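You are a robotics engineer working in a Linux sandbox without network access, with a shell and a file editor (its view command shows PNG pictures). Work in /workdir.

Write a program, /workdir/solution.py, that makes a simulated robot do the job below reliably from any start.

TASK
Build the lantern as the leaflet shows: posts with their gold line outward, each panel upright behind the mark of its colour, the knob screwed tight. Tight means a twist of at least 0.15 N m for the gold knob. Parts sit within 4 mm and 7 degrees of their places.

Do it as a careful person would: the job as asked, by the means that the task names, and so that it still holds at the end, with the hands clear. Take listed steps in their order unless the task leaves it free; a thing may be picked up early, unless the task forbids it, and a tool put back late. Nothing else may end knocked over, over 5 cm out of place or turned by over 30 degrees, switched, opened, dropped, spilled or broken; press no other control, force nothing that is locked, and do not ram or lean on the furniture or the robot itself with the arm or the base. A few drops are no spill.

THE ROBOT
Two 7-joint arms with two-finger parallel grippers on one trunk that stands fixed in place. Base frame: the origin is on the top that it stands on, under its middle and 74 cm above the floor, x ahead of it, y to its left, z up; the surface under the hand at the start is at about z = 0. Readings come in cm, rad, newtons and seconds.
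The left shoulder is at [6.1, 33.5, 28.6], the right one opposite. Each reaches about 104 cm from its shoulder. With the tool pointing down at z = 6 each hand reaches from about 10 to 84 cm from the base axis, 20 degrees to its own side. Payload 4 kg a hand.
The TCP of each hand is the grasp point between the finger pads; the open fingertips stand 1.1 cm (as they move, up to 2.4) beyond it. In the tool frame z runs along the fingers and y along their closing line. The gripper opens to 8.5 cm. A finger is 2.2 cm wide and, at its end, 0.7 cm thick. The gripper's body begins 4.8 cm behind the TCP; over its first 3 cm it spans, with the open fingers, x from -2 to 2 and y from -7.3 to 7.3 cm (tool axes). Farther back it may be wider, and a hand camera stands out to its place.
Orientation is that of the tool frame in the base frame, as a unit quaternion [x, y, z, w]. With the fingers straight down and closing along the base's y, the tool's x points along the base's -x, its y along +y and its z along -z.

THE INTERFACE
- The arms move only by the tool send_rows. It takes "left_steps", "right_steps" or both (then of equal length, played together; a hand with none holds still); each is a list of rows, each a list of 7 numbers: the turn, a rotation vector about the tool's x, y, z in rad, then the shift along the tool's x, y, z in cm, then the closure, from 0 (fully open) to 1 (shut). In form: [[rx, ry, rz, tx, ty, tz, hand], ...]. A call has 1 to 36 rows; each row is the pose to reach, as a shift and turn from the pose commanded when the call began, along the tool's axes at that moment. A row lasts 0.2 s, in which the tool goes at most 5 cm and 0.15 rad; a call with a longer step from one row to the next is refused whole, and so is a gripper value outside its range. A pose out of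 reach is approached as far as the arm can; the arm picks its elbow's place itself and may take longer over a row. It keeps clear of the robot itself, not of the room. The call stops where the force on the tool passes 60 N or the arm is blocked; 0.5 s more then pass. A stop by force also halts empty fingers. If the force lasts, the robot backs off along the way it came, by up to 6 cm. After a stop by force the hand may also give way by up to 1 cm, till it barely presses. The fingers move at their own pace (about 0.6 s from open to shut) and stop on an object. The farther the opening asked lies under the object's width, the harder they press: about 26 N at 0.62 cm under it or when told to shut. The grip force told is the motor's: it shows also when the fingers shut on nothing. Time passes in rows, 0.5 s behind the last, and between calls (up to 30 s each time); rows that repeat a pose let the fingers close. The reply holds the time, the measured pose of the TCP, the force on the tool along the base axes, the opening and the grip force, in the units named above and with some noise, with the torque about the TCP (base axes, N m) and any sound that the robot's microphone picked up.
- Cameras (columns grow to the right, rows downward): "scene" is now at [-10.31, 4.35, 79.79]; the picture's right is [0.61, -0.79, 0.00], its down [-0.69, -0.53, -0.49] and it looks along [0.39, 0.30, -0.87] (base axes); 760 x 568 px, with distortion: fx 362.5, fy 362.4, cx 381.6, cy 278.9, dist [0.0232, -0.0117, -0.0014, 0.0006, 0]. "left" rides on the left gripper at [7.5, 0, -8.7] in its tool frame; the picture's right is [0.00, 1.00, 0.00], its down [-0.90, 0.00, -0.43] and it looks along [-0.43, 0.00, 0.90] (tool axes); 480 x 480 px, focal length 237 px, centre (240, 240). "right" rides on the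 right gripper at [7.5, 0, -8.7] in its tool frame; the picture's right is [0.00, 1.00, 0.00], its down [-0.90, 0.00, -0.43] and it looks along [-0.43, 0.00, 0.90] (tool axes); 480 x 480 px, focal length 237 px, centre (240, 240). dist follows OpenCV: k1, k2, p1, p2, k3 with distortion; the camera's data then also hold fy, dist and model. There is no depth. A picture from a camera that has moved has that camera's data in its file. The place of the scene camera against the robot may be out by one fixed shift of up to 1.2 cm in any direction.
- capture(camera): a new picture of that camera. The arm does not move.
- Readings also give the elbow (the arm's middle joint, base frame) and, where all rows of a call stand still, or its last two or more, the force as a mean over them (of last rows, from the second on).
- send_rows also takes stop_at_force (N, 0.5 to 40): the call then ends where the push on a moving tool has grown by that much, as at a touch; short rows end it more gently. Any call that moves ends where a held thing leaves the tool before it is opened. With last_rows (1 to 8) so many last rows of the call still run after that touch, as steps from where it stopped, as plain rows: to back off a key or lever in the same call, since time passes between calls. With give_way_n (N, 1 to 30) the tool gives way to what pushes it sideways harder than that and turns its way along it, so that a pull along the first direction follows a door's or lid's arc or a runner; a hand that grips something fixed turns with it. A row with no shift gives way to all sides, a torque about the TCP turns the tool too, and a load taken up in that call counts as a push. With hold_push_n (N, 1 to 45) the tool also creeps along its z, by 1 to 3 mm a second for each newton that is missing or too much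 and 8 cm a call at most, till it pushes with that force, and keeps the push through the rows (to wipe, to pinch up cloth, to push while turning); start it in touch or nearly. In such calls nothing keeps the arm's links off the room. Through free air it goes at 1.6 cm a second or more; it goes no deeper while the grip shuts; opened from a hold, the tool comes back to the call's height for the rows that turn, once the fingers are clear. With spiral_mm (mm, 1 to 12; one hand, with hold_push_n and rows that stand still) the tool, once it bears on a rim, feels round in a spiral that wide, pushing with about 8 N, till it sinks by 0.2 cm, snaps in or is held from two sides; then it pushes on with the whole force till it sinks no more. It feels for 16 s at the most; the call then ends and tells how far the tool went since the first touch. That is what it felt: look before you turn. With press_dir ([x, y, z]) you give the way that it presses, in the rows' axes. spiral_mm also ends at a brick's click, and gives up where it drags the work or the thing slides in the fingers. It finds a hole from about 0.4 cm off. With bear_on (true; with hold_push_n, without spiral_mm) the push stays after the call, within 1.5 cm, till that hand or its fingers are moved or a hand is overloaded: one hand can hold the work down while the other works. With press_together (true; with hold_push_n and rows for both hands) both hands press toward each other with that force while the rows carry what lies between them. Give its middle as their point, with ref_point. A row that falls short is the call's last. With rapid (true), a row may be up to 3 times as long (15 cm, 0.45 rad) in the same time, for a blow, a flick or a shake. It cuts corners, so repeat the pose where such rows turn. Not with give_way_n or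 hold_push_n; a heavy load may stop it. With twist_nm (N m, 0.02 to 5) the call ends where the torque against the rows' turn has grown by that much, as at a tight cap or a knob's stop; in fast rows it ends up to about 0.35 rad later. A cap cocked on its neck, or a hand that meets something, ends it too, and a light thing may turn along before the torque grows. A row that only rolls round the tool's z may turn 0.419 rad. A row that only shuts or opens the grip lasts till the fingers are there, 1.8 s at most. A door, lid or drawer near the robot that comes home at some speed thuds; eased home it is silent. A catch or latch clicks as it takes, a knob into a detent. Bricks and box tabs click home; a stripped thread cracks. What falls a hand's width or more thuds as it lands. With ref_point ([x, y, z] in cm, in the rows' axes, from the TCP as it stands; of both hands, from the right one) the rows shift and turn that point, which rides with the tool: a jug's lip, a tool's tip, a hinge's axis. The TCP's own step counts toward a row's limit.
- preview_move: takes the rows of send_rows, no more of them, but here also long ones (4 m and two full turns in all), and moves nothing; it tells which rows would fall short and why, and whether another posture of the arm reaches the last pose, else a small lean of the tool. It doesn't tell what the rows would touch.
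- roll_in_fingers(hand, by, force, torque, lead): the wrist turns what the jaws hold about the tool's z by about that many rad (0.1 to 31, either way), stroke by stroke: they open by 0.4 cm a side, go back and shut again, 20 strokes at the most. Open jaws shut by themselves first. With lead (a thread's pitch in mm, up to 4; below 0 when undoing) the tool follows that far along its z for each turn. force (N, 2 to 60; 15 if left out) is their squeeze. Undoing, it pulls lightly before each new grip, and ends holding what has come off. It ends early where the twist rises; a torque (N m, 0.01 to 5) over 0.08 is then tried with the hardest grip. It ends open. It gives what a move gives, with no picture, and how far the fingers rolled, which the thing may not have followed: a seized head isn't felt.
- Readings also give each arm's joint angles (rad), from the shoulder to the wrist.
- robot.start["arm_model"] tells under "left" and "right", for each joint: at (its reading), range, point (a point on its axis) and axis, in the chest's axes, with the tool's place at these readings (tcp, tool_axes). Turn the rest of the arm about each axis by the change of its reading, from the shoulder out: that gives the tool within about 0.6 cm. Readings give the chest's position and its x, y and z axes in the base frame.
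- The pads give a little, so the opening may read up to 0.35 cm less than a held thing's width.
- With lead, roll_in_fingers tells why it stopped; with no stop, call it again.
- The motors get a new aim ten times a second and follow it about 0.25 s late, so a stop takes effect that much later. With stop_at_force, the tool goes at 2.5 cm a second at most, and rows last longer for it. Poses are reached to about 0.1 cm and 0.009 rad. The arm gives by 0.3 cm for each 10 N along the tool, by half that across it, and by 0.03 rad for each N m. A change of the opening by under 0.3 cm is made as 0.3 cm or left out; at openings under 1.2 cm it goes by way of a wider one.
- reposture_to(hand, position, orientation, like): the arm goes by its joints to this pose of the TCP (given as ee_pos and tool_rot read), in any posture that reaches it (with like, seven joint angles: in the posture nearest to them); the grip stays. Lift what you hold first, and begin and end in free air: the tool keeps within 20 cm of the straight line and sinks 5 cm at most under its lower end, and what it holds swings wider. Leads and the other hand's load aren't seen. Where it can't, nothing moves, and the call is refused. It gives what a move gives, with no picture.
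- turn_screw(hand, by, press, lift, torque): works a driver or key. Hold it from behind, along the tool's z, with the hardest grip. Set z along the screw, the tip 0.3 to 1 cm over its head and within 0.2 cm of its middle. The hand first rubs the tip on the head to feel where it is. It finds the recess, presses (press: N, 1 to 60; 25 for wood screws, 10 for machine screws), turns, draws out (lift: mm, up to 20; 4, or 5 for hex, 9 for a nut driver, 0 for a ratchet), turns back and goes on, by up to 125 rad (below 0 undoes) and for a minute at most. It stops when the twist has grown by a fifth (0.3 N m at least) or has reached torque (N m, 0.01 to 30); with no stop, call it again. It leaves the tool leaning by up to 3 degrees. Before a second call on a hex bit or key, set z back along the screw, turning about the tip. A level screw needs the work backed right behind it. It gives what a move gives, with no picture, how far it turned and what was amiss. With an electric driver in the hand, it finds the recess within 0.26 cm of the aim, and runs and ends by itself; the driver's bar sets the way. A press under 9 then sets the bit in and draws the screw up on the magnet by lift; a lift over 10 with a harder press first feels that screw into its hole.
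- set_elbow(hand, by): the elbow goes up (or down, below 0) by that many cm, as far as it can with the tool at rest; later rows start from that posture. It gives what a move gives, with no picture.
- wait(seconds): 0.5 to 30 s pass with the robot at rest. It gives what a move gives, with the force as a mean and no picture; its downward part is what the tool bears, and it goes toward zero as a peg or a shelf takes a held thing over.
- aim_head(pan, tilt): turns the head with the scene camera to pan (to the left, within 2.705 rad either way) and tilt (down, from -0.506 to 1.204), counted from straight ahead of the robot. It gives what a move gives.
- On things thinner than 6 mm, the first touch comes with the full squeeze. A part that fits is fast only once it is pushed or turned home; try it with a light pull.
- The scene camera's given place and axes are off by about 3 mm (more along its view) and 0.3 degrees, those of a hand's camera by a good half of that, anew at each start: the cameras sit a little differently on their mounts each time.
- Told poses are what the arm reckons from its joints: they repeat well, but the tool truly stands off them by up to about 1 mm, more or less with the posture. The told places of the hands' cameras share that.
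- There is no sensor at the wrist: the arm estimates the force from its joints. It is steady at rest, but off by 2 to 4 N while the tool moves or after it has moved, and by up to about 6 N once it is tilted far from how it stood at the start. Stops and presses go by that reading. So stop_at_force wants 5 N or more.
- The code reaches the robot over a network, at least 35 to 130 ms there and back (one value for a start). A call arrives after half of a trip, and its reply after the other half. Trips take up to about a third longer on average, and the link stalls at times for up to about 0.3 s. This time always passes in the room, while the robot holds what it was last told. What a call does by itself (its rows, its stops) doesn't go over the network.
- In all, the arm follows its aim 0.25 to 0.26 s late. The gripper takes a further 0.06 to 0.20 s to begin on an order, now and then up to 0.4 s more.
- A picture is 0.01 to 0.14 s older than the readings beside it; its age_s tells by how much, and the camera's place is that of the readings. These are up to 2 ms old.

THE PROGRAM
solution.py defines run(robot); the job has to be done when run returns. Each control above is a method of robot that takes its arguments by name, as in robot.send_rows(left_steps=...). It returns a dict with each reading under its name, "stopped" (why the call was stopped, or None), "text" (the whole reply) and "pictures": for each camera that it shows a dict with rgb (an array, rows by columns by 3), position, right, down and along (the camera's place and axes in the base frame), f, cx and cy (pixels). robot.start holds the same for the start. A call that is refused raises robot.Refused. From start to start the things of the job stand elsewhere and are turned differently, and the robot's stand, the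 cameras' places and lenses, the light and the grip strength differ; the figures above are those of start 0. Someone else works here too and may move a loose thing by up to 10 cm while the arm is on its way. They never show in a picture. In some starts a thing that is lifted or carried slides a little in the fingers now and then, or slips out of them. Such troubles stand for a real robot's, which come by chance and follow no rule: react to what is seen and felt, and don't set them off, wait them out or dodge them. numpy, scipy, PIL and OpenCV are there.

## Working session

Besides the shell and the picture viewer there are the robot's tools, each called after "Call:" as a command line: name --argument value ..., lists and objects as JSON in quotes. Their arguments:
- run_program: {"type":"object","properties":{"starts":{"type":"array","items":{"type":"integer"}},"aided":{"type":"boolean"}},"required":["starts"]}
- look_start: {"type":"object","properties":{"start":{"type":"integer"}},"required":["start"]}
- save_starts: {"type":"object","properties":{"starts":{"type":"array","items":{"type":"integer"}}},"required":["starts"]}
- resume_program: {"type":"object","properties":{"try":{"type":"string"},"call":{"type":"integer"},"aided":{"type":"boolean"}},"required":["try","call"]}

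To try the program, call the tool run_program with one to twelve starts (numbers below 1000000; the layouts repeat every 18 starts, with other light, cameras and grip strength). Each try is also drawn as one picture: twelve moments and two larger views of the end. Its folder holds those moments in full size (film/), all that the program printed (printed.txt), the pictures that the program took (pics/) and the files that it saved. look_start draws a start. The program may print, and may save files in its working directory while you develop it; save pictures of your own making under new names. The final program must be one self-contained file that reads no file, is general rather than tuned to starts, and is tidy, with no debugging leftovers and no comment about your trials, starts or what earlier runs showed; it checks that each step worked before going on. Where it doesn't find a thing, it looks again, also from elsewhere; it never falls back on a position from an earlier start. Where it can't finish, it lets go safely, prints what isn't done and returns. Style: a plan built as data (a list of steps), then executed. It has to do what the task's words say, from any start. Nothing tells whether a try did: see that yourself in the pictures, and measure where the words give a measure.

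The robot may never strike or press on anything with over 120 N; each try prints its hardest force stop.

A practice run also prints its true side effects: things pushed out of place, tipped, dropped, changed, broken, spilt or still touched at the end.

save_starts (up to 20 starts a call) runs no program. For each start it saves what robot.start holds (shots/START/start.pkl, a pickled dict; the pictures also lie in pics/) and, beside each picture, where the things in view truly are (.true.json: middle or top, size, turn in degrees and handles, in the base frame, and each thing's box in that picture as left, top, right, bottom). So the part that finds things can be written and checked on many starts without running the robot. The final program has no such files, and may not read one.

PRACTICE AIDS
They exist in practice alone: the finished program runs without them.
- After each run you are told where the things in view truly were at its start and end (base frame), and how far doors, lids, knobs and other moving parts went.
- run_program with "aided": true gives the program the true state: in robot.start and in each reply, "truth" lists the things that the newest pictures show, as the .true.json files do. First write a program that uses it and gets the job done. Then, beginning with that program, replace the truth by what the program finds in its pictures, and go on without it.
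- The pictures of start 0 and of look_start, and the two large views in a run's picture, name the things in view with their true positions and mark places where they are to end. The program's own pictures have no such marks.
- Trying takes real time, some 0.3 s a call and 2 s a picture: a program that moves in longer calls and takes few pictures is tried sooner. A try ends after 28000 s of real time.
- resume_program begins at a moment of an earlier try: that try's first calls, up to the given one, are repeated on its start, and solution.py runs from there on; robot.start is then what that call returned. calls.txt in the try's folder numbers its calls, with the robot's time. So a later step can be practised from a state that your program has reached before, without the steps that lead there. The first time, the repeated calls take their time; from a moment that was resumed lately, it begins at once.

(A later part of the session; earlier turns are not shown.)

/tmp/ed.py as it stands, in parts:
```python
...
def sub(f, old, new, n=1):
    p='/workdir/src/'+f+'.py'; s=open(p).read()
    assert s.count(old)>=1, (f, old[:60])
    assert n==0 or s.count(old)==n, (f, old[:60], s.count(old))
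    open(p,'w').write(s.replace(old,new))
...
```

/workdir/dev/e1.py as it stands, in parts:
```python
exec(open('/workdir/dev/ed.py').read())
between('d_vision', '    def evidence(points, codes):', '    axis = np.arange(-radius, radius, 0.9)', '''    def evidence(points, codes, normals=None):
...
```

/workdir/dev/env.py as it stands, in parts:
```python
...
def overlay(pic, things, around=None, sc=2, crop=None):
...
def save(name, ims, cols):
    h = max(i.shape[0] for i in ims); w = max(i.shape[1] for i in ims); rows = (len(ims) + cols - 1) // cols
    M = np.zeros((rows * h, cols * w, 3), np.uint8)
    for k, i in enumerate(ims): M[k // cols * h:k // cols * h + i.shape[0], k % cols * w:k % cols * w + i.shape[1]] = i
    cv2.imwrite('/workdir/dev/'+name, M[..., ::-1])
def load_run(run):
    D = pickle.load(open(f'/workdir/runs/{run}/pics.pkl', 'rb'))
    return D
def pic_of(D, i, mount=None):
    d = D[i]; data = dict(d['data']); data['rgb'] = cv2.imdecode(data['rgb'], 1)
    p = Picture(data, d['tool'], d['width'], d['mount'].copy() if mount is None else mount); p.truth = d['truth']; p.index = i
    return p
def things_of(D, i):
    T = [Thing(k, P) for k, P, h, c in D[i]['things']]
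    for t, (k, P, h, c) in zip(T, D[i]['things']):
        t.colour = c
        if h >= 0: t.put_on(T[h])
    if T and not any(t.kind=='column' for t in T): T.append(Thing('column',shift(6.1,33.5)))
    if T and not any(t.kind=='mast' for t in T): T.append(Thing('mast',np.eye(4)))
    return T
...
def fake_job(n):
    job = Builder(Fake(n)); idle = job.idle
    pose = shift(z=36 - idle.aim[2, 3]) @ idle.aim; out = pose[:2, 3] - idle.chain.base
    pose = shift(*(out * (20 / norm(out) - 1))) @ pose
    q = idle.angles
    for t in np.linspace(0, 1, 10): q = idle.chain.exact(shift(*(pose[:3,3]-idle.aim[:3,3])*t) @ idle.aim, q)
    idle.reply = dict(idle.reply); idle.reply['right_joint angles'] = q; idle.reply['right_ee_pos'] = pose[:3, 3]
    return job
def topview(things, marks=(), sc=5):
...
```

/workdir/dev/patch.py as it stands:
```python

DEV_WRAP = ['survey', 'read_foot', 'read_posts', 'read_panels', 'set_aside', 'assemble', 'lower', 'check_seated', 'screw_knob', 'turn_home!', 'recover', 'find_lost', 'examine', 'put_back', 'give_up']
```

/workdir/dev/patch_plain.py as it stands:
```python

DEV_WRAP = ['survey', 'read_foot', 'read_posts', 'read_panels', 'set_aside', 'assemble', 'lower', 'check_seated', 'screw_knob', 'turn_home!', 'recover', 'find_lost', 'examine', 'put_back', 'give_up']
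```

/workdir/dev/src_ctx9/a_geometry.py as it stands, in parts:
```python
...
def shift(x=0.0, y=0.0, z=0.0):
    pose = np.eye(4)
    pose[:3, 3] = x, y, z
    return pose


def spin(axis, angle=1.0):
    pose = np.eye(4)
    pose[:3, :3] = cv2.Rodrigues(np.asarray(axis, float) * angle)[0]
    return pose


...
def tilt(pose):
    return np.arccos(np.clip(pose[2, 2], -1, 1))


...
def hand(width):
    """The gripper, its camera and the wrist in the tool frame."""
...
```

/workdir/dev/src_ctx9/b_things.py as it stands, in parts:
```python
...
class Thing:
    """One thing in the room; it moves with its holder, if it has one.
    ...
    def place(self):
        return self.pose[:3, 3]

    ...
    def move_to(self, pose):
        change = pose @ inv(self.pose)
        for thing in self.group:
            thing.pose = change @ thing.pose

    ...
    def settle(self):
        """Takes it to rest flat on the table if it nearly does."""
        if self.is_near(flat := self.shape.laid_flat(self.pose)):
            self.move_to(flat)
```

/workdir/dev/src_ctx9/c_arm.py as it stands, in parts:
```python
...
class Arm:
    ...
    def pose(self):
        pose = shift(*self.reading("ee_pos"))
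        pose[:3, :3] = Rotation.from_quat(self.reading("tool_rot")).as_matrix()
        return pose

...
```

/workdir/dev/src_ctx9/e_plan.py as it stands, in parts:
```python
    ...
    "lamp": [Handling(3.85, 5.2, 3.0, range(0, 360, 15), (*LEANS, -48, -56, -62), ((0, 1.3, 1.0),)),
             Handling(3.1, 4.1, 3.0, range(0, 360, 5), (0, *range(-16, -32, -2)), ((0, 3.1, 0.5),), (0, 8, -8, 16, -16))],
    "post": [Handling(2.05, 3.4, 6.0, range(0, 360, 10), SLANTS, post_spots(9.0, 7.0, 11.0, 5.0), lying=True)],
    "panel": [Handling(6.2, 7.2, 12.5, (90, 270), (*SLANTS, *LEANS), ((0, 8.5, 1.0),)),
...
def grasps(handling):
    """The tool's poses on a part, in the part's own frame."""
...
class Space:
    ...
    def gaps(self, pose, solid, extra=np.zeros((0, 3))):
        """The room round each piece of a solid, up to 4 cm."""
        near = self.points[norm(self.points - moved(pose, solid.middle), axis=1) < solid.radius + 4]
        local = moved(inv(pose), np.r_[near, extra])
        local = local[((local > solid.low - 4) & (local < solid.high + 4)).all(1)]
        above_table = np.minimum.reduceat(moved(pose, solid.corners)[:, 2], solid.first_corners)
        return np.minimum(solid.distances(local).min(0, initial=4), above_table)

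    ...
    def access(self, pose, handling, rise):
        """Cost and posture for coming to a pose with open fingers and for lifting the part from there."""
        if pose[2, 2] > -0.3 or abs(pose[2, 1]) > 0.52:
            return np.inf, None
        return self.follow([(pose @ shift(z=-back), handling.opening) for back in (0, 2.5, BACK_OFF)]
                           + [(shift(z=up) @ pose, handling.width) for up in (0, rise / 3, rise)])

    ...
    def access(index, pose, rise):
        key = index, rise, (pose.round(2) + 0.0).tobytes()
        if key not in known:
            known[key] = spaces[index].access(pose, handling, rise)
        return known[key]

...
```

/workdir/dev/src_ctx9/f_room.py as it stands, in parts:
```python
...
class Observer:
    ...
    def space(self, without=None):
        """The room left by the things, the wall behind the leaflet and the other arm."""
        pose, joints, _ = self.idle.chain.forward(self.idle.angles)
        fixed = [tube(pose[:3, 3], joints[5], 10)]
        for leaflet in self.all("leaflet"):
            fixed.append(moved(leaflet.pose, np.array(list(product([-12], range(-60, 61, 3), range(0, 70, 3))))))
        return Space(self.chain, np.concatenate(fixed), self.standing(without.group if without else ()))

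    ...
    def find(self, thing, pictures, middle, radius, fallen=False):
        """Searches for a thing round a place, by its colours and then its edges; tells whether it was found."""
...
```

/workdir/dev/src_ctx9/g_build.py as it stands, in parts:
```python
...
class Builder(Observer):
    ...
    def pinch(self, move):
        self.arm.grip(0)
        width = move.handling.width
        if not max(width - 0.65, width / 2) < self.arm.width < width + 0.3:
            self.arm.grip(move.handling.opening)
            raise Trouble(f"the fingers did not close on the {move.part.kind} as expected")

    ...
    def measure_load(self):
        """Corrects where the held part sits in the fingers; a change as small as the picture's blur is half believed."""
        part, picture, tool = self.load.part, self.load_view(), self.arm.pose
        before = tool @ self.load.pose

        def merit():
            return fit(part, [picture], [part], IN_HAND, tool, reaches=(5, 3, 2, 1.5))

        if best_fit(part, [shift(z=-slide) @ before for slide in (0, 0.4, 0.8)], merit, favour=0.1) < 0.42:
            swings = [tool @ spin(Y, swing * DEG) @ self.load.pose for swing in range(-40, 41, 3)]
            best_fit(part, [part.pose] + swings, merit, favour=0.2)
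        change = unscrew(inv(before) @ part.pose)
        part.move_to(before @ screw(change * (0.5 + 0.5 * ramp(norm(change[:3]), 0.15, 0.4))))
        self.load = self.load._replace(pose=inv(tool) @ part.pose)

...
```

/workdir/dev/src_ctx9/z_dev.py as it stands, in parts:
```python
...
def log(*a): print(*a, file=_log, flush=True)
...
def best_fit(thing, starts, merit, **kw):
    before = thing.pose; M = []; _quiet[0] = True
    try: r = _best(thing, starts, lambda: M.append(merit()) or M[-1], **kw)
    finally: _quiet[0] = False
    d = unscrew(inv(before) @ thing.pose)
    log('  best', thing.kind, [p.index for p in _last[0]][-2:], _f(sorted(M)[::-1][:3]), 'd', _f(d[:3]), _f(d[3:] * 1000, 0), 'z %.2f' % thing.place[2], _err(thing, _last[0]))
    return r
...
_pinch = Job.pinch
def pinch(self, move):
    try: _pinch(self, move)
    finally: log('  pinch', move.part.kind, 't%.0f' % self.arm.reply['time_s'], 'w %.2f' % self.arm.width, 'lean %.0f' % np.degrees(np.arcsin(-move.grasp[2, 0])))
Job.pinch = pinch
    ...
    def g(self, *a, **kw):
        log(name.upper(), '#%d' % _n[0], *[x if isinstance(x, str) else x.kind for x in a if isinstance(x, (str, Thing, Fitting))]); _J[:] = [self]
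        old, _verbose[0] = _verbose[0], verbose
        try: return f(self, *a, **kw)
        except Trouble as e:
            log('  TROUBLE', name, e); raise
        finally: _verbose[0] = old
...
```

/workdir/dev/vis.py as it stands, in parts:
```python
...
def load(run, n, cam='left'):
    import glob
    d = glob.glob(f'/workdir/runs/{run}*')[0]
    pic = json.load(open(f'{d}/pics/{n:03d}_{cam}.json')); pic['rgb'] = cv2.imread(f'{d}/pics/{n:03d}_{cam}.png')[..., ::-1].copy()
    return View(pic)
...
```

```bash
cd /workdir; for r in runs/*; do n=${r##*start}; if [ -f $r/log.txt ] && grep -q "SET_ASIDE.*lamp" $r/log.txt; then echo "$r L$((n%18))" $(awk '/SET_ASIDE.*lamp/{f=1} f&&/moves lamp/{m=$3} f&&/pinch lamp/{print m,$5,$7; f=0}' $r/log.txt) $(grep -c "TROUBLE.*lamp" $r/log.txt); fi; done
cat > dev/t67.py <<'E'
exec(open('/workdir/dev/env.py').read())
c=SHAPES['post'].solid.corners; w=[np.ptp(c@(np.cos(a),np.sin(a),0)) for a in np.arange(0,np.pi,.02)]; print('post widths',min(w),max(w))
D=load_run('032_start97'); job=fake_job(7); job.things=things_of(D,17); job.overview=[pic_of(D,i) for i in range(7)]
lamp=job.the('lamp'); print(lamp.place, [(t.kind,t.place.round(1)) for t in job.things if norm(t.place-lamp.place)<16])
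sp=job.space(lamp)
for h in REGRIPS['lamp']:
    G=grasps(h); keys=list(product(h.yaws,h.leans,h.rolls,h.spots))
    ok=[(round(c+g.cost,1),k[:3]) for g,k in zip(G,keys) for c,q in [sp.access(lamp.pose@g.pose,h,h.rise)] if q is not None]
    print(len(ok),[(float(c),k) for c,k in sorted(ok)[:14]])
save('o.png',[overlay(pic_of(D,i),[lamp],job.things,sc=1) for i in (17,18)]+[topview(job.things,sc=4)],3)
E
python dev/t67.py
```

```text
runs/020_start7 L7 10
runs/022_start25 L7 1
runs/025_start43 L7 ['10.9@-24'] 2.81 -24 0
runs/028_start61 L7 ['10.1@-26'] 2.75 -26 0
runs/029_start79 L7 ['9.1@-26'] 2.80 -26 0
runs/032_start97 L7 ['8.0@-28'] 4.16 -28 ['5.5@-28'] 2.91 -28 2
post widths 1.5489934640057523 2.192675903831036
[67.905 87.58   0.   ] [('post rack', array([59.2, 76.8,  0. ])), ('post', array([57.4, 78.5,  0.8])), ('post', array([61.3, 82.5,  0.8])), ('post', array([61. , 75. ,  0.8])), ('post', array([64.8, 79. ,  0.8])), ('lamp', array([67.9, 87.6,  0. ]))]
0 []
4 [(5.9, (205, -28, -16)), (6.5, (195, -28, -8)), (6.6, (210, -26, -16)), (7.4, (210, -28, -16))]
```

View /workdir/dev/o.png

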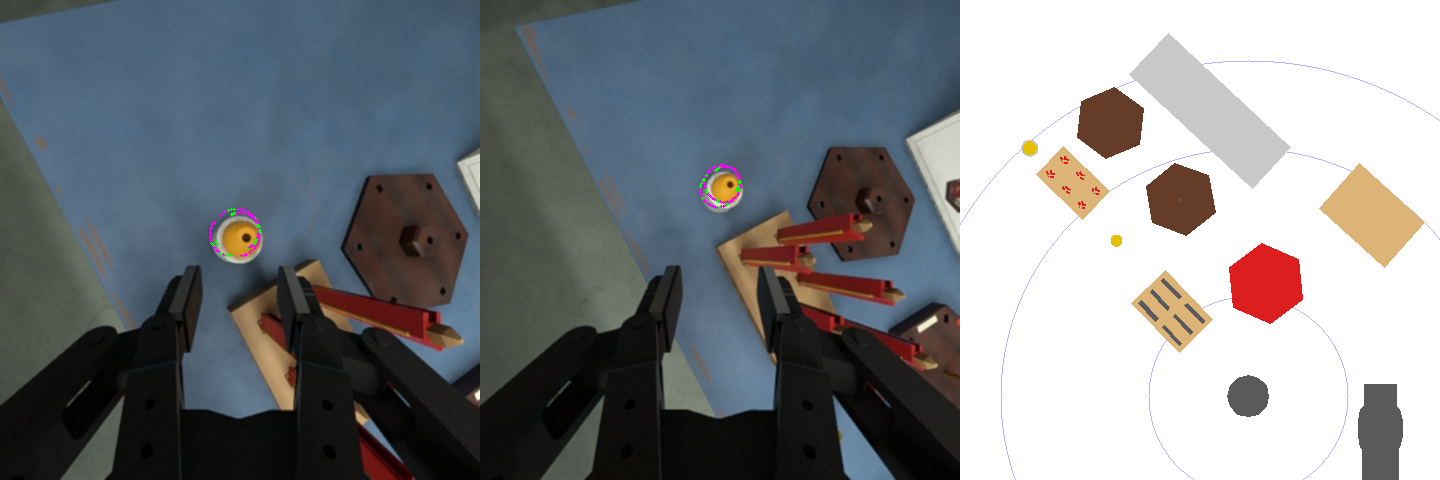

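```bash
cd /workdir; cat > dev/t67.py <<'E'
exec(open('/workdir/dev/env.py').read())
for run in ('032_start97','029_start79'):
  D=load_run(run); job=fake_job(7)
  for i in (17,19):
    job.things=things_of(D,i); lamp=job.the('lamp')
    if tilt(lamp.pose)>.01 or lamp.place[2]>.1: lamp.move_to(shift(67.4,87.15))
    print(run,lamp.place); sp=job.space(lamp)
    for depth in (.5,1.2,2.0,2.6):
        h=REGRIPS['lamp'][1]._replace(spots=((0,3.1,depth),),leans=tuple(range(-16,-40,-2)),yaws=range(150,270,5),rolls=(0,5,-5,10,-10,16,-16))
        G=grasps(h); keys=list(product(h.yaws,h.leans,h.rolls,h.spots))
        ok=[(round(c+abs(k[2])/5,1),k[:3]) for g,k in zip(G,keys) for c,q in [sp.access(lamp.pose@g.pose,h,h.rise)] if q is not None]
        print('  ',depth,len(ok),[(float(c),k) for c,k in sorted(ok)[:4]])
E
python dev/t67.py
```

```text
032_start97 [67.905 87.58   0.   ]
   0.5 5 [(4.6, (205, -28, -16)), (4.7, (200, -26, -10)), (5.2, (200, -28, -10)), (5.5, (210, -26, -16))]
   1.2 5 [(4.8, (205, -28, -16)), (5.0, (200, -28, -10)), (5.2, (205, -30, -16)), (6.1, (210, -26, -16))]
   2.0 8 [(3.8, (190, -28, -5)), (4.2, (195, -30, -10)), (5.0, (195, -26, -5)), (5.1, (205, -30, -16))]
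   2.6 12 [(3.2, (185, -26, 0)), (3.7, (190, -30, -5)), (3.7, (190, -28, -5)), (4.1, (195, -30, -10))]
032_start97 [67.38 87.18  0.  ]
   0.5 2 [(6.0, (205, -26, -16)), (6.5, (210, -24, -16))]
   1.2 1 [(6.5, (205, -28, -16))]
   2.0 3 [(5.8, (195, -28, -10)), (5.9, (205, -28, -16)), (7.9, (205, -30, -16))]
   2.6 6 [(5.4, (195, -28, -10)), (5.9, (200, -30, -16)), (6.3, (205, -28, -16)), (6.4, (195, -30, -10))]
029_start79 [67.695 86.992  0.   ]
   0.5 1 [(6.0, (205, -26, -16))]
   1.2 1 [(6.3, (205, -28, -16))]
   2.0 4 [(5.8, (195, -28, -10)), (6.4, (205, -28, -16)), (6.5, (200, -30, -16)), (7.8, (205, -30, -16))]
   2.6 1 [(6.9, (205, -28, -16))]
029_start79 [67.476 87.102  0.   ]
   0.5 3 [(6.0, (205, -26, -16)), (6.5, (210, -24, -16)), (7.6, (210, -26, -16))]
   1.2 1 [(6.4, (205, -28, -16))]
   2.0 3 [(5.7, (195, -28, -10)), (5.8, (205, -28, -16)), (7.8, (205, -30, -16))]
   2.6 4 [(6.3, (195, -30, -10)), (6.3, (205, -28, -16)), (6.5, (200, -26, -10)), (7.2, (205, -30, -16))]
```

```bash
cd /workdir; python - <<'E'
exec(open('/workdir/dev/ed.py').read())
sub('e_plan','''             Handling(3.1, 4.1, 3.0, range(0, 360, 5), (0, *range(-16, -32, -2)), ((0, 3.1, 0.5),), (0, 8, -8, 16, -16))],''',
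'''             Handling(3.1, 4.1, 3.0, range(0, 360, 5), (0, *range(-16, -32, -2)), tuple(product([0], [3.1], (2.0, 2.6, 1.4))),
                      (0, 5, -5, 10, -10, 16, -16))],''')
sub('e_plan','Handling(2.05, 3.4,','Handling(1.85, 3.4,',2)
sub('g_build','max(width - 0.65, width / 2)','max(width - 0.8, width / 2)')
sub('g_build','''        if best_fit(part, [shift(z=-slide) @ before for slide in (0, 0.4, 0.8)], merit, favour=0.1) < 0.42:
            swings = [tool @ spin(Y, swing * DEG) @ self.load.pose for swing in range(-40, 41, 3)]
            best_fit(part, [part.pose] + swings, merit, favour=0.2)
''','''        slides = [shift(z=-slide) @ before for slide in np.arange(0, 2.9, 0.4)]
        if best_fit(part, slides[:3], merit, favour=0.1) < 0.42:
            swings = [tool @ spin(Y, swing * DEG) @ self.load.pose for swing in range(-40, 41, 3)]
            best_fit(part, [part.pose] + slides[3:] + swings, merit, favour=0.2)
''')
s=open('/workdir/src/z_dev.py').read()
s=s.replace('''    try: _pinch(self, move)
    finally: log('  pinch', move.part.kind, 't%.0f' % self.arm.reply['time_s'], 'w %.2f' % self.arm.width, 'lean %.0f' % np.degrees(np.arcsin(-move.grasp[2, 0])))''',
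'''    W = []; g = self.arm.grip; self.arm.grip = lambda w: (g(w), W.append(self.arm.width))
    try: _pinch(self, move)
    finally: del self.arm.grip; log('  pinch', move.part.kind, 't%.0f' % self.arm.reply['time_s'], 'w', *W[:1], 'lean %.0f' % np.degrees(np.arcsin(-move.grasp[2, 0])), 'roll %.0f' % np.degrees(np.arcsin(move.grasp[2, 1])))''')
open('/workdir/src/z_dev.py','w').write(s)
E
cat dev/patch_plain.py > dev/patch.py; echo "PLAN = PLAN[:4] + PLAN[5:6]" >> dev/patch.py; dev/build.sh
```

```text
(no output)
```

Call:
run_program --starts '[97,115,133,151]' --aided true

```text
start 97: the program ran to its end; ended at 269 s after 96 calls; force stops 0; side effects: none; picture: runs/035_start97/film.png
truly, at the start (base frame, cm): lantern foot middle [55.2, 49.8, 9.9], turned 70.0 degrees; lantern lamp middle [67.4, 87.1, 2.4], turned 173.0 degrees; lantern post middle [61.3, 82.3, 7.6], turned 136.0 degrees; red lantern panel middle [27.2, 57.8, 6.0], turned -136.0 degrees; lantern post middle [57.5, 78.4, 7.6], turned 136.0 degrees; cream lantern panel middle [21.2, 52.0, 6.0], turned -136.0 degrees; lantern post middle [53.7, 74.5, 7.6], turned 136.0 degrees; red lantern panel middle [30.0, 55.0, 6.0], turned -136.0 degrees; lantern post middle [64.9, 78.8, 7.6], turned 136.0 degrees; cream lantern panel middle [24.0, 49.1, 6.0], turned -136.0 degrees; lantern post middle [61.1, 74.9, 7.6], turned 136.0 degrees; red lantern panel middle [32.8, 52.1, 6.0], turned -136.0 degrees; lantern post middle [57.2, 71.0, 7.6], turned 136.0 degrees; cream lantern panel middle [26.8, 46.2, 6.0], turned -136.0 degrees; lantern crown middle [74.1, 67.4, 1.4], turned -126.0 degrees; lantern roof middle [34.1, 28.4, 2.3], turned -53.0 degrees
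truly, at the end (base frame, cm): lantern foot middle [55.2, 49.8, 9.9], turned 70.0 degrees; lantern lamp middle [55.2, 49.8, 4.4], turned -74.0 degrees; red lantern panel middle [27.2, 57.8, 6.0], turned -136.0 degrees; cream lantern panel middle [21.2, 52.0, 6.0], turned -136.0 degrees; lantern post middle [53.7, 74.5, 7.6], turned 136.0 degrees; red lantern panel middle [30.0, 55.0, 6.0], turned -136.0 degrees; cream lantern panel middle [24.0, 49.1, 6.0], turned -136.0 degrees; red lantern panel middle [32.8, 52.1, 6.0], turned -136.0 degrees; lantern post middle [57.2, 71.0, 7.6], turned 136.0 degrees; cream lantern panel middle [26.8, 46.2, 6.0], turned -136.0 degrees; lantern crown middle [74.1, 67.4, 1.4], turned -126.0 degrees; lantern roof middle [34.1, 28.4, 2.3], turned -53.0 degrees; gold knob middle [44.8, 65.8, 1.7], turned -103.0 degrees; post holder middle [59.2, 76.7, 1.1], turned -134.0 degrees; panel holder middle [27.1, 51.9, 1.1], turned -136.0 degrees; lantern leaflet middle [78.9, 40.9, 13.3], turned -133.0 degrees
The lantern is built.

start 115: the program ran to its end; ended at 263 s after 93 calls; force stops 0; side effects: none; picture: runs/035_start115/film.png
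truly, at the start (base frame, cm): lantern foot middle [55.2, 49.8, 9.9], turned 70.0 degrees; lantern lamp middle [67.4, 87.1, 2.4], turned 173.0 degrees; lantern post middle [61.3, 82.3, 7.6], turned 136.0 degrees; red lantern panel middle [27.2, 57.8, 6.0], turned -136.0 degrees; lantern post middle [57.5, 78.4, 7.6], turned 136.0 degrees; cream lantern panel middle [21.2, 52.0, 6.0], turned -136.0 degrees; lantern post middle [53.7, 74.5, 7.6], turned 136.0 degrees; red lantern panel middle [30.0, 55.0, 6.0], turned -136.0 degrees; lantern post middle [64.9, 78.8, 7.6], turned 136.0 degrees; cream lantern panel middle [24.0, 49.1, 6.0], turned -136.0 degrees; lantern post middle [61.1, 74.9, 7.6], turned 136.0 degrees; red lantern panel middle [32.8, 52.1, 6.0], turned -136.0 degrees; lantern post middle [57.2, 71.0, 7.6], turned 136.0 degrees; cream lantern panel middle [26.8, 46.2, 6.0], turned -136.0 degrees; lantern crown middle [74.1, 67.4, 1.4], turned -126.0 degrees; lantern roof middle [34.1, 28.4, 2.3], turned -53.0 degrees
truly, at the end (base frame, cm): lantern foot middle [55.2, 49.8, 9.9], turned 70.0 degrees; lantern lamp middle [55.2, 49.8, 4.4], turned 98.0 degrees; red lantern panel middle [27.2, 57.8, 6.0], turned -136.0 degrees; cream lantern panel middle [21.2, 52.0, 6.0], turned -136.0 degrees; lantern post middle [53.7, 74.5, 7.6], turned 136.0 degrees; red lantern panel middle [30.0, 55.0, 6.0], turned -136.0 degrees; cream lantern panel middle [24.0, 49.1, 6.0], turned -136.0 degrees; red lantern panel middle [32.8, 52.1, 6.0], turned -136.0 degrees; lantern post middle [57.2, 71.0, 7.6], turned 136.0 degrees; cream lantern panel middle [26.8, 46.2, 6.0], turned -136.0 degrees; lantern crown middle [74.1, 67.4, 1.4], turned -126.0 degrees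; lantern roof middle [34.1, 28.4, 2.3], turned -53.0 degrees; gold knob middle [44.8, 65.8, 1.7], turned -103.0 degrees; post holder middle [59.2, 76.7, 1.1], turned -134.0 degrees; panel holder middle [27.1, 51.9, 1.1], turned -136.0 degrees; lantern leaflet middle [78.9, 40.9, 13.3], turned -133.0 degrees
The lantern is built.

start 133: the program ran to its end; ended at 1274 s after 305 calls; force stops 0; side effects: none; picture: runs/035_start133/film.png
truly, at the start (base frame, cm): lantern foot middle [55.2, 49.8, 9.9], turned 70.0 degrees; lantern lamp middle [67.4, 87.1, 2.4], turned 173.0 degrees; lantern post middle [61.3, 82.3, 7.6], turned 136.0 degrees; red lantern panel middle [27.2, 57.8, 6.0], turned -136.0 degrees; lantern post middle [57.5, 78.4, 7.6], turned 136.0 degrees; cream lantern panel middle [21.2, 52.0, 6.0], turned -136.0 degrees; lantern post middle [53.7, 74.5, 7.6], turned 136.0 degrees; red lantern panel middle [30.0, 55.0, 6.0], turned -136.0 degrees; lantern post middle [64.9, 78.8, 7.6], turned 136.0 degrees; cream lantern panel middle [24.0, 49.1, 6.0], turned -136.0 degrees; lantern post middle [61.1, 74.9, 7.6], turned 136.0 degrees; red lantern panel middle [32.8, 52.1, 6.0], turned -136.0 degrees; lantern post middle [57.2, 71.0, 7.6], turned 136.0 degrees; cream lantern panel middle [26.8, 46.2, 6.0], turned -136.0 degrees; lantern crown middle [74.1, 67.4, 1.4], turned -126.0 degrees; lantern roof middle [34.1, 28.4, 2.3], turned -53.0 degrees
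truly, at the end (base frame, cm): lantern foot middle [55.2, 49.8, 9.9], turned 70.0 degrees; lantern lamp middle [39.0, 51.7, 1.9], turned 151.0 degrees; lantern post middle [61.3, 82.3, 7.6], turned 136.0 degrees; red lantern panel middle [27.2, 57.8, 6.0], turned -136.0 degrees; lantern post middle [57.5, 78.4, 7.6], turned 136.0 degrees; cream lantern panel middle [21.2, 52.0, 6.0], turned -136.0 degrees; lantern post middle [53.7, 74.5, 7.6], turned 136.0 degrees; red lantern panel middle [30.0, 55.0, 6.0], turned -136.0 degrees; lantern post middle [64.9, 78.8, 7.6], turned 136.0 degrees; cream lantern panel middle [24.0, 49.1, 6.0], turned -136.0 degrees; lantern post middle [61.1, 74.9, 7.6], turned 136.0 degrees; red lantern panel middle [32.8, 52.1, 6.0], turned -136.0 degrees; lantern post middle [57.2, 71.0, 7.6], turned 136.0 degrees; cream lantern panel middle [26.8, 46.2, 6.0], turned -136.0 degrees; lantern crown middle [74.1, 67.4, 1.4], turned -126.0 degrees; lantern roof middle [34.1, 28.4, 2.3], turned -53.0 degrees
put the lamp over the rod: the part slipped out of the fingers
put the lamp over the rod: no grip takes the lamp off its place
put the lamp over the rod: no grip takes the lamp off its place
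put the lamp over the rod: no grip takes the lamp off its place
put the lamp over the rod: no grip takes the lamp off its place
put the lamp over the rod: no grip takes the lamp off its place
put the lamp over the rod: no grip takes the lamp off its place
put the lamp over the rod: no grip takes the lamp off its place
put the lamp over the rod: no grip takes the lamp off its place
Not done: put the lamp over the rod

start 151: the program ran to its end; ended at 269 s after 96 calls; force stops 0; side effects: none; picture: runs/035_start151/film.png
truly, at the start (base frame, cm): lantern foot middle [55.2, 49.8, 9.9], turned 70.0 degrees; lantern lamp middle [67.5, 87.1, 2.4], turned 173.0 degrees; red lantern panel middle [27.2, 57.8, 6.0], turned -136.0 degrees; lantern post middle [57.5, 78.4, 7.6], turned 136.0 degrees; cream lantern panel middle [21.2, 52.0, 6.0], turned -136.0 degrees; lantern post middle [53.7, 74.4, 7.6], turned 136.0 degrees; red lantern panel middle [30.0, 55.0, 6.0], turned -136.0 degrees; lantern post middle [64.9, 78.8, 7.6], turned 136.0 degrees; cream lantern panel middle [24.0, 49.1, 6.0], turned -136.0 degrees; lantern post middle [61.1, 74.9, 7.6], turned 136.0 degrees; red lantern panel middle [32.8, 52.1, 6.0], turned -136.0 degrees; lantern post middle [57.3, 70.9, 7.6], turned 136.0 degrees; cream lantern panel middle [26.8, 46.2, 6.0], turned -136.0 degrees; lantern crown middle [74.1, 67.4, 1.4], turned -126.0 degrees; lantern roof middle [34.1, 28.4, 2.3], turned -53.0 degrees; gold knob middle [44.8, 65.8, 1.7], turned -103.0 degrees
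truly, at the end (base frame, cm): lantern foot middle [55.2, 49.8, 9.9], turned 70.0 degrees; lantern lamp middle [55.2, 49.7, 4.4], turned -77.0 degrees; red lantern panel middle [27.2, 57.8, 6.0], turned -136.0 degrees; cream lantern panel middle [21.2, 52.0, 6.0], turned -136.0 degrees; lantern post middle [53.7, 74.4, 7.6], turned 136.0 degrees; red lantern panel middle [30.0, 55.0, 6.0], turned -136.0 degrees; cream lantern panel middle [24.0, 49.1, 6.0], turned -136.0 degrees; red lantern panel middle [32.8, 52.1, 6.0], turned -136.0 degrees; lantern post middle [57.3, 70.9, 7.6], turned 136.0 degrees; cream lantern panel middle [26.8, 46.2, 6.0], turned -136.0 degrees; lantern crown middle [74.1, 67.4, 1.4], turned -126.0 degrees; lantern roof middle [34.1, 28.4, 2.3], turned -53.0 degrees; gold knob middle [44.8, 65.8, 1.7], turned -103.0 degrees; post holder middle [59.2, 76.7, 1.1], turned -134.0 degrees; panel holder middle [27.1, 51.9, 1.1], turned -136.0 degrees; lantern leaflet middle [78.9, 40.8, 13.3], turned -133.0 degrees
The lantern is built.
```

```bash
cd /workdir; for r in runs/035*; do echo $r; grep -E "pinch|TROUBLE|moves lamp.*@-[123]|(fit|best) lamp" $r/log.txt | awk '/moves/{f=1} f' | cut -c1-130 | head -9; done
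```

```text
runs/035_start115
 moves lamp ['10.5@-28'] q [-0.89 1.33 0.00 0.46 -0.53 1.10 0.71] [-0.88 0.85 0.00 1.61 -0.80 0.83 1.64] 14.4s
  fit lamp [15, 16] s0.87 d [0.11 0.25 0.00] [0 0 1] z 0.00 T [0.02 -0.06 0.00] yaw 0.0 tilt 0/0
  pinch lamp t154 w 2.92 lean -28 roll 14
  best lamp [17] [0.35 0.33 0.26] d [-15.38 -24.35 2.46] [-4 6 -519] z 2.46 T [0.21 -0.52 0.14] yaw 0.0 tilt 6/0
  fit lamp [18, 19] s0.84 d [0.30 -0.11 0.00] [-0 0 1] z -0.00 T [0.01 -0.05 0.00] yaw 0.0 tilt 0/0
  fit lamp [20, 21] s0.89 d [0.02 -0.06 0.00] [-0 0 11] z -0.00 T [0.02 0.02 0.00] yaw 0.0 tilt 0/0
  pinch lamp t198 w 3.94 lean 40 roll 0
  best lamp [25] [0.69 0.30 0.21] d [5.56 -2.02 0.13] [1 6 -5] z 22.03 T [-5.99 -0.13 4.97] yaw -0.0 tilt 0/0
  fit lamp [26, 27] s0.90 d [0.02 0.06 -0.03] [3 2 2] z 1.97 T [0.04 0.01 0.03] yaw 0.0 tilt 0/0
runs/035_start133
 moves lamp ['8.5@-28'] q [-0.88 1.37 0.00 0.35 -0.46 1.16 0.79] [-0.34 1.03 0.00 1.13 0.43 1.31 -2.67] 13.9s
  fit lamp [15, 16] s0.82 d [-0.25 -0.04 0.00] [0 0 0] z 0.00 T [0.06 0.06 0.00] yaw 0.0 tilt 0/0
  pinch lamp t154 w 3.04 lean -28 roll 9
  best lamp [17] [0.51 0.45 0.29] d [-15.50 -23.96 3.51] [48 -12 2621] z 3.51 T [0.14 0.32 -0.71] yaw 0.0 tilt 1/2
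  fit lamp [18, 19] s0.40 d [-0.05 -0.02 -0.00] [-0 0 3] z -0.00 T [0.17 0.40 0.00] yaw -0.0 tilt 0/0
  fit lamp [18, 19] s0.83 d [-0.03 0.10 0.00] [0 0 -7] z 0.00 T [0.02 0.08 0.00] yaw 0.0 tilt 0/0
  best lamp [18, 19] [0.83 0.41] d [0.00 -0.00 -0.00] [-0 0 -1] z 0.00 T [0.02 0.08 0.00] yaw 0.0 tilt 0/0
  best lamp [18, 19] [0.82 0.00 0.00] d [-0.00 0.00 0.00] [0 0 -1] z 0.00 T [0.02 0.08 0.00] yaw -0.0 tilt 0/0
  fit lamp [20, 21] s0.61 d [-0.07 -0.09 -0.00] [-0 -0 7] z 0.00 T [-0.09 0.04 0.00] yaw 0.0 tilt 0/0
runs/035_start151
 moves lamp ['9.8@-28'] q [-0.87 1.36 0.00 0.37 -0.46 1.15 0.79] [-0.35 1.03 0.00 1.14 0.43 1.31 -2.67] 13.9s
  fit lamp [15, 16] s0.88 d [0.09 0.15 0.00] [0 0 -0] z 0.00 T [0.02 0.05 0.00] yaw -0.0 tilt 0/0
  pinch lamp t151 w 3.0 lean -28 roll 9
  best lamp [17] [0.38 0.33 0.28] d [-15.38 -24.05 2.48] [-42 7 2613] z 2.48 T [0.05 0.39 0.32] yaw 0.0 tilt 3/2
  fit lamp [18, 19] s0.38 d [-0.14 0.03 0.00] [-0 -0 -6] z 0.00 T [-0.02 0.48 0.00] yaw 0.0 tilt 0/0
  fit lamp [18, 19] s0.81 d [-0.12 0.08 -0.00] [0 -0 21] z -0.00 T [-0.05 0.02 0.00] yaw -0.0 tilt 0/0
  best lamp [18, 19] [0.82 0.44] d [0.00 -0.00 -0.00] [0 0 5] z 0.00 T [-0.06 0.02 0.00] yaw 0.0 tilt 0/0
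  best lamp [18, 19] [0.80 0.26 0.23] d [0.00 0.00 0.00] [-0 -0 5] z -0.00 T [-0.05 0.02 0.00] yaw 0.0 tilt 0/0
  fit lamp [20, 21] s0.72 d [-0.09 -0.12 -0.00] [-0 -0 5] z -0.00 T [-0.19 -0.04 0.00] yaw -0.0 tilt 0/0
runs/035_start97
 moves lamp ['7.4@-28'] q [-0.86 1.34 0.00 0.39 -0.42 1.11 0.83] [-0.37 1.05 0.00 1.09 0.39 1.35 -2.56] 13.5s
  fit lamp [15, 16] s0.45 d [-0.05 -0.13 0.00] [0 0 1] z 0.00 T [-0.39 -0.31 0.00] yaw -0.0 tilt 0/0
  fit lamp [15, 16] s0.88 d [-0.05 0.09 0.00] [0 0 4] z 0.00 T [0.02 -0.09 0.00] yaw -0.0 tilt 0/0
  best lamp [15, 16] [0.89 0.51] d [-0.00 0.00 0.00] [0 0 2] z 0.00 T [0.02 -0.10 0.00] yaw -0.0 tilt 0/0
  best lamp [15, 16] [0.88 0.36 0.30] d [-0.00 0.00 0.00] [0 0 1] z 0.00 T [0.02 -0.10 0.00] yaw 0.0 tilt 0/0
  pinch lamp t154 w 3.04 lean -28 roll 4
  best lamp [17] [0.62 0.48 0.44] d [-15.51 -24.00 3.14] [-16 -13 2626] z 3.14 T [0.03 0.11 -0.14] yaw -0.0 tilt 0/1
  fit lamp [18, 19] s0.84 d [-0.01 -0.16 0.00] [0 -0 5] z 0.00 T [-0.07 -0.02 -0.00] yaw -0.0 tilt 0/0
  fit lamp [20, 21] s0.82 d [0.02 -0.03 0.00] [0 -0 4] z 0.00 T [-0.07 -0.06 -0.00] yaw -0.0 tilt 0/0
```

```bash
cd /workdir; awk '/pinch lamp t19|pinch lamp t2/{f=1} f' runs/035_start133/log.txt | grep -vE "agree|(fit|best|search) (roof|crown|knob|panel rack|post rack|foot)" | cut -c1-170 | head -30; cat > dev/t68.py <<'E'
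exec(open('/workdir/dev/env.py').read())
D=load_run('035_start133'); n=len(D); T=things_of(D,n-1); 
i=max(i for i in range(n) if any(k=='lamp' and tilt(P)>1 for k,P,*_ in D[i]['things'])); T=things_of(D,i); lamp=[t for t in T if t.kind=='lamp'][0]; print(i,n,lamp.pose)
save('o.png',[overlay(pic_of(D,j),[lamp],T,crop=(lamp.middle,110)) for j in (n-4,n-2)]+[topview(T,sc=4)],3)
E
python dev/t68.py
```

```text
  pinch lamp t209 w 3.88 lean 40 roll 0
LOWER #76
   #78 send t222 [54.84 44.53 29.89] e [-0.01 0.03 0.08] F [2 1 -1] w 1.24 heard: thud stopped in row 5 (left hand): the held thing left the tool; the commanded pose is n
  TROUBLE lower the part slipped out of the fingers
  TROUBLE assemble the part slipped out of the fingers
RECOVER #78
FIND_LOST #96 lamp
  best lamp [34, 35] [0.10 -0.36] d [5.38 -2.01 -25.33] [-3 1 -0] z 1.77 T [-16.15 2.14 -2.27] yaw 0.0 tilt 90/0
  search lamp 0.47 [38.7 51.0 0.0]
  fit lamp [34, 35] s0.45 d [0.10 -0.21 -0.00] [0 -0 -11] z -0.00 T [0.16 0.50 -0.50] yaw 0.0 tilt 90/0
  fallen lamp 0.15 [39.9 53.6 2.8] 93
  fit lamp [34, 35] s0.73 d [0.50 0.77 -0.08] [148 81 -32] z 1.94 T [0.09 0.10 -0.04] yaw 0.0 tilt 90/90
  fit lamp [34, 35] s0.73 d [-0.18 -0.60 -0.06] [-17 -79 -8] z 1.94 T [0.09 0.10 -0.06] yaw -0.0 tilt 90/90
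  fit lamp [34, 35] s0.74 d [-0.61 1.04 0.23] [207 171 38] z 1.95 T [0.10 0.09 -0.03] yaw -0.0 tilt 90/91
  fit lamp [34, 35] s0.74 d [0.74 -0.30 -0.01] [35 -66 18] z 1.94 T [0.10 0.08 -0.04] yaw 0.0 tilt 90/90
EXAMINE #105 lamp
  fit lamp [38, 39] s0.77 d [0.00 -0.07 -0.03] [14 1 8] z 2.02 T [0.05 0.09 -0.13] yaw 0.0 tilt 90/90
  best lamp [38, 39] [1.01 1.01] d [-0.00 0.00 -0.00] [1 1 8] z 2.01 T [0.05 0.09 -0.13] yaw 0.0 tilt 90/90
  fit lamp [38, 39] s0.76 d [0.00 -0.00 -0.00] [0 -1 9] z 2.02 T [0.05 0.09 -0.13] yaw -0.0 tilt 90/90
ASSEMBLE #114 lamp
SET_ASIDE #114 lamp
 moves lamp ['5.3@40'] q [0.17 0.86 0.00 1.94 0.76 0.92 0.37] [-0.71 0.98 0.00 1.45 -0.73 1.13 -0.75] 2.3s
 moves lamp ['4.5@40'] q [-0.90 1.03 0.00 1.38 -0.44 1.32 -0.46] [-0.71 0.98 0.00 1.45 -0.73 1.13 -0.75] 2.1s
 moves lamp ['4.4@40'] q [0.07 0.82 0.00 2.13 1.25 0.74 0.29] [-0.71 0.98 0.00 1.45 -0.73 1.13 -0.75] 2.0s
 moves lamp ['7.0@40'] q [1.04 1.00 0.00 1.48 0.10 1.36 0.09] [-0.71 0.98 0.00 1.45 -0.73 1.13 -0.75] 1.9s
 moves lamp ['5.6@40'] q [0.54 1.00 0.40 1.93 0.55 0.83 -2.59] [-0.71 0.98 0.00 1.45 -0.73 1.13 -0.75] 0.5s
 moves lamp ['6.1@40'] q [0.25 1.00 0.40 1.91 0.81 0.72 -2.58] [-0.71 0.98 0.00 1.45 -0.73 1.13 -0.75] 0.3s
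 moves lamp ['5.8@40'] q [0.21 1.12 0.40 1.45 0.10 1.37 -2.59] [-0.71 0.98 0.00 1.45 -0.73 1.13 -0.75] 0.3s
 moves lamp ['8.2@-56'] q [-0.53 1.07 0.00 1.19 0.13 1.46 0.19] [-0.81 1.14 0.00 1.33 -0.86 1.36 2.53] 0.2s
 moves lamp ['6.0@40'] q [-0.87 1.15 -0.40 1.35 -0.04 1.46 2.63] [-0.71 0.98 0.00 1.45 -0.73 1.13 -0.75] 0.6sTraceback (most recent call last):
  File "/workdir/dev/t68.py", line 3, in <module>
    i=max(i for i in range(n) if any(k=='lamp' and tilt(P)>1 for k,P,*_ in D[i]['things'])); T=things_of(D,i); lamp=[t for t in T if t.kind=='lamp'][0]; print(i,n,lamp.pose)
ValueError: max() iterable argument is empty
```

View /workdir/dev/o.png

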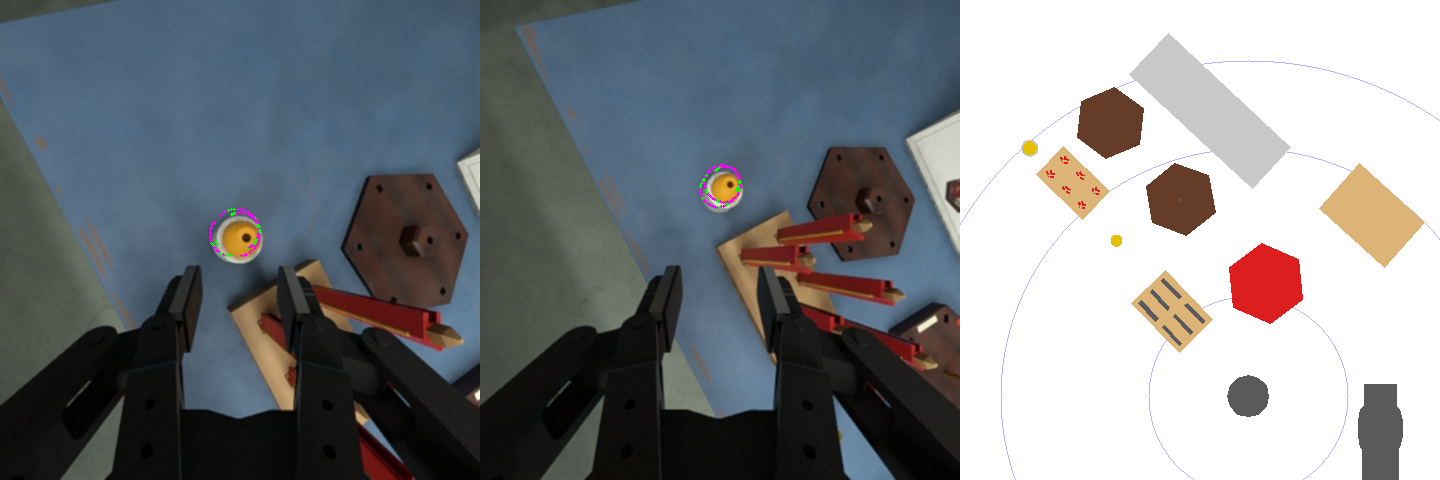

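```bash
cd /workdir; cat > dev/t68.py <<'E'
exec(open('/workdir/dev/env.py').read())
D=load_run('035_start133'); job=fake_job(7); job.things=T=things_of(D,39); job.overview=[pic_of(D,i) for i in range(25,32)]
P=[pic_of(D,i) for i in range(36,40)]; lamp=Thing('lamp',shift(39,51.7,2))
print(job.find(lamp,P,lamp.place,8,True)); lamp.settle(); print(lamp.pose); T.append(lamp)
pickle.dump(lamp.pose,open('/workdir/dev/lamp133.pkl','wb'))
save('o.png',[overlay(p,[lamp],T,sc=1) for p in P[:2]]+[topview(T,sc=4)],3)
sp=job.space(lamp)
for h in [HANDLING['lamp']]+REGRIPS['lamp'][:1]+FLAT_GRIPS['lamp']:
    G=grasps(h); keys=list(product(h.yaws,h.leans,h.rolls,h.spots))
    cand=[(g,k) for g,k in zip(G,keys) for p in [lamp.pose@g.pose] if p[2,2]<=-0.3 and abs(p[2,1])<=0.52]
    ok=[(round(float(c),1),k[:2]) for g,k in cand for c,q in [sp.access(lamp.pose@g.pose,h,h.rise)] if q is not None]
    print(len(cand),len(ok),sorted(ok)[:6])
    if not ok:
        best=sorted(((min((sp.gaps(lamp.pose@g.pose@shift(z=-b),hand(h.opening))/NEEDED).min() for b in (0,2.5,7)),k[:2]) for g,k in cand),reverse=True)[:5]; print('   ',[(round(float(a),2),k) for a,k in best])
E
python dev/t68.py
```

```text
True
[[-0.44   0.763 -0.473 40.088]
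 [ 0.237 -0.41  -0.881 53.724]
 [-0.866 -0.5    0.     2.003]
 [ 0.     0.     0.     1.   ]]
20 0 []
    [(-1.83, (200, -56)), (-1.83, (20, 36)), (-1.83, (20, 40)), (-1.97, (200, -62)), (-2.6, (20, 20))]
47 0 []
    [(-1.09, (195, -48)), (-1.12, (195, -56)), (-1.15, (15, 25)), (-1.31, (195, -40)), (-1.31, (15, 40))]
60 0 []
    [(-0.56, (195, -45)), (-0.56, (15, 45)), (-0.84, (15, 110)), (-0.84, (195, -110)), (-1.18, (195, -135))]
```

View /workdir/dev/o.png

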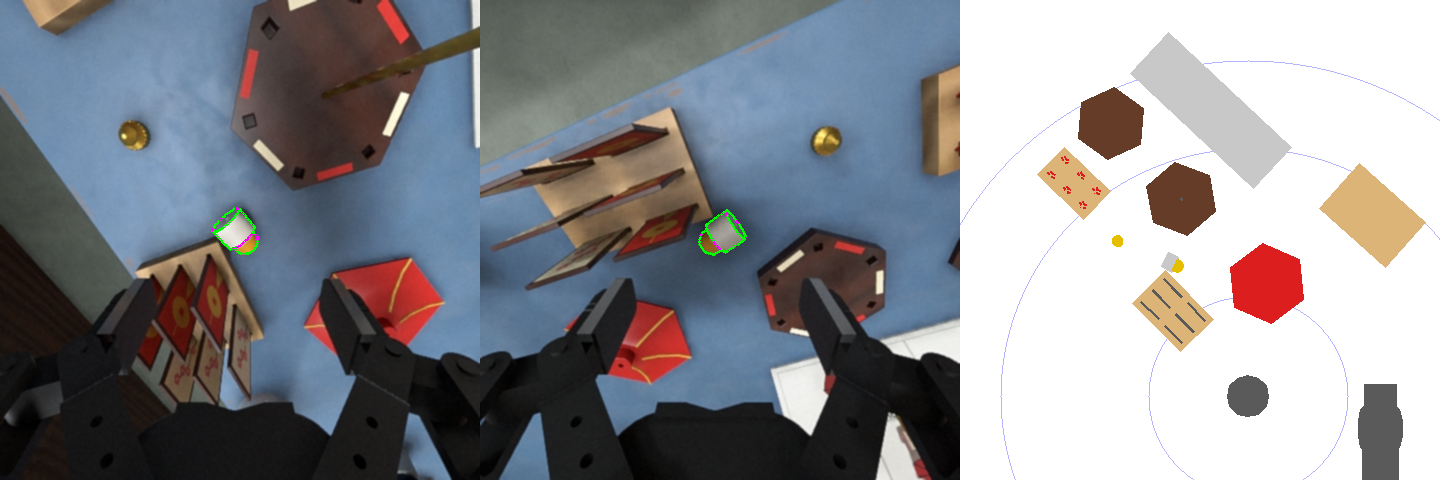

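```bash
cd /workdir; sed -n 30,80p dev/sim.py; cat dev/sim2.py
```

```text
        setq(q,job.chain.forward(q)[0] if pose is None else pose); st['swings']+=1
        if job.load: st['loaded']+=1; st['high']=max(st['high'],moved(arm.pose@job.load.pose,job.load.part.shape.solid.corners)[:,2].min())
    def grip(w): arm.reply['left_gripper_width']=w; arm.held=0
    arm.rows,arm.swing,arm.grip=rows,swing,grip
    job.pinch=lambda move: grip(move.handling.width)
    for n in ('look_at','locate','close_views','check_seated','measure_load'): setattr(job,n,lambda *a,**k:None)
    job.examine=lambda p: True; job.foot_has_moved=lambda: False; job.read_foot=lambda: None
    def look_again():
        while job.lost:
            p=job.lost.pop(); job.things+=p.group; p.put_on(p.haunts[-1][0])
        grip(OPEN); job.travel(shift(*job.chain.base,42)@shift(30)@pointing_down(0,0)@spin(Z,.5))
    job.look_again=look_again
    class P:
        free=None; maps=np.ones((1,1,1))
        def cells(s,pts,f):
            z=np.zeros(pts.shape[:-1],int); l=job.the('leaflet'); loc=moved(inv(l.pose),pts)
            ok=sum(p.cells(pts,p.free)[2]&(p.maps[p.cells(pts,p.free)[:2]+(0,)]>.5) for p in ov)>0
            for t in start: ok|=norm(pts[...,:2]-t[:2],axis=-1)<t[2]
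            return z,z,ok
    ov=job.overview; start=[(*t.place[:2],t.shape.solid.radius+2) for t in job.things if t.kind in('lamp','crown','roof','knob')]; job.overview=[P()]
    job.roll=lambda *a: True; job.turn_home=lambda m: grip(4.6)
    out=[]; _m=job.moves
    def moves(*a):
        r=_m(*a)
        if r: out.append('%s%.0f@%d'%(r[0].part.kind[:2],r[0].cost,round(np.degrees(np.arcsin(-r[0].grasp[2,0])))))
        return r
    job.moves=moves; _s=job.set_aside
    def set_aside(part,*a):
        was=part.place.copy(); n=len(out); r=_s(part,*a); out[n:]=out[n:][-1:]; out.append('[ASIDE %s %s by %.0f tilt %.0f]'%(part.kind,r,norm(part.place-was),np.degrees(tilt(part.pose)))); return r
    job.set_aside=set_aside
    rows([shift(z=k)@arm.aim for k in range(8)])
    return out,st
def play(job,out,first='put the lamp'):
    k=next(i for i,s in enumerate(PLAN) if s.name.startswith(first))
    for step in PLAN[k:]:
        for attempt in range(3):
            try:
                if attempt: job.recover()
                getattr(job,step.action.__name__)(*step.arguments); job.variety=0; break
            except Trouble as e: out.append('<<%s: %s>>'%(step.name,e))
        else: return
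if __name__=='__main__':
  for run in sys.argv[1:]:
    job=surveyed(run); t0=time.time(); out,st=dry(job); play(job,out)
    print(run,'r=%.0f'%norm(job.the('foot').place[:2]-job.chain.base),'%.0fs'%(time.time()-t0),st['swings'],st['loaded'],'%.0f'%st['high'],' '.join(out),flush=True)
# kinematic dry run of recoveries: a part lies on the table near its home
import sys; a=sys.argv; sys.argv=a[:1]
exec(open('/workdir/dev/sim.py').read())
kind=a[1]; rng=np.random.default_rng(1)
for run in a[2:]:
  for rep in range(3):
    job=surveyed(run); out,st=dry(job); foot=job.the('foot')
    if kind in('panel','knob'):
        for p,c in zip(job.all('post'),CORNERS): p.move_to(foot.pose@c@shift(z=.6)); p.put_on(foot)
    if kind!='lamp': job.the('lamp').move_to(foot.pose@shift(z=2)); job.the('lamp').put_on(foot)
    if kind=='knob':
        for p,c in zip(job.all('panel'),RED_PANEL.seats): p.move_to(foot.pose@c[0]); p.put_on(foot)
        for k,z in (('crown',CROWN_SEAT),('roof',ROOF_SEAT)): job.the(k).move_to(foot.pose@shift(z=z)); job.the(k).put_on(foot)
    part=job.all(kind)[rng.integers(len(job.all(kind)))]; home=part.place.copy(); part.put_on(None); sp=job.space(part)
    for _ in range(500):
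        part.move_to(shift(*(home[:2]+rng.normal(size=2)*7),5)@spin(Z,rng.random()*6.3)@spin(X,np.pi/2)@spin(Z,rng.random()*6.3*(kind!='panel')))
        part.move_to(part.shape.laid_flat(part.pose,True))
        pts=moved(part.pose,part.shape.skin)*(1,1,0)
        if cKDTree(sp.points[:,:2]).query(pts[:,:2])[0].min()>1 and all(job.overview[0].cells(pts[None],None)[2][0]): break
    t0=time.time(); gap=cKDTree(sp.points[:,:2]).query(pts[:,:2])[0].min()
    try:
        f={'post':POST,'panel':RED_PANEL._replace(colour=part.colour),'knob':KNOB,'lamp':LAMP}[kind]; job.bring(f); out.append('OK' if job.load.part is part else 'OTHER')
    except Trouble as e: out.append(str(e))
    print(run[-3:],'r %.0f gap %.1f %.0fs'%(norm(pts.mean(0)[:2]-job.chain.base),gap,time.time()-t0),*out,flush=True)
```

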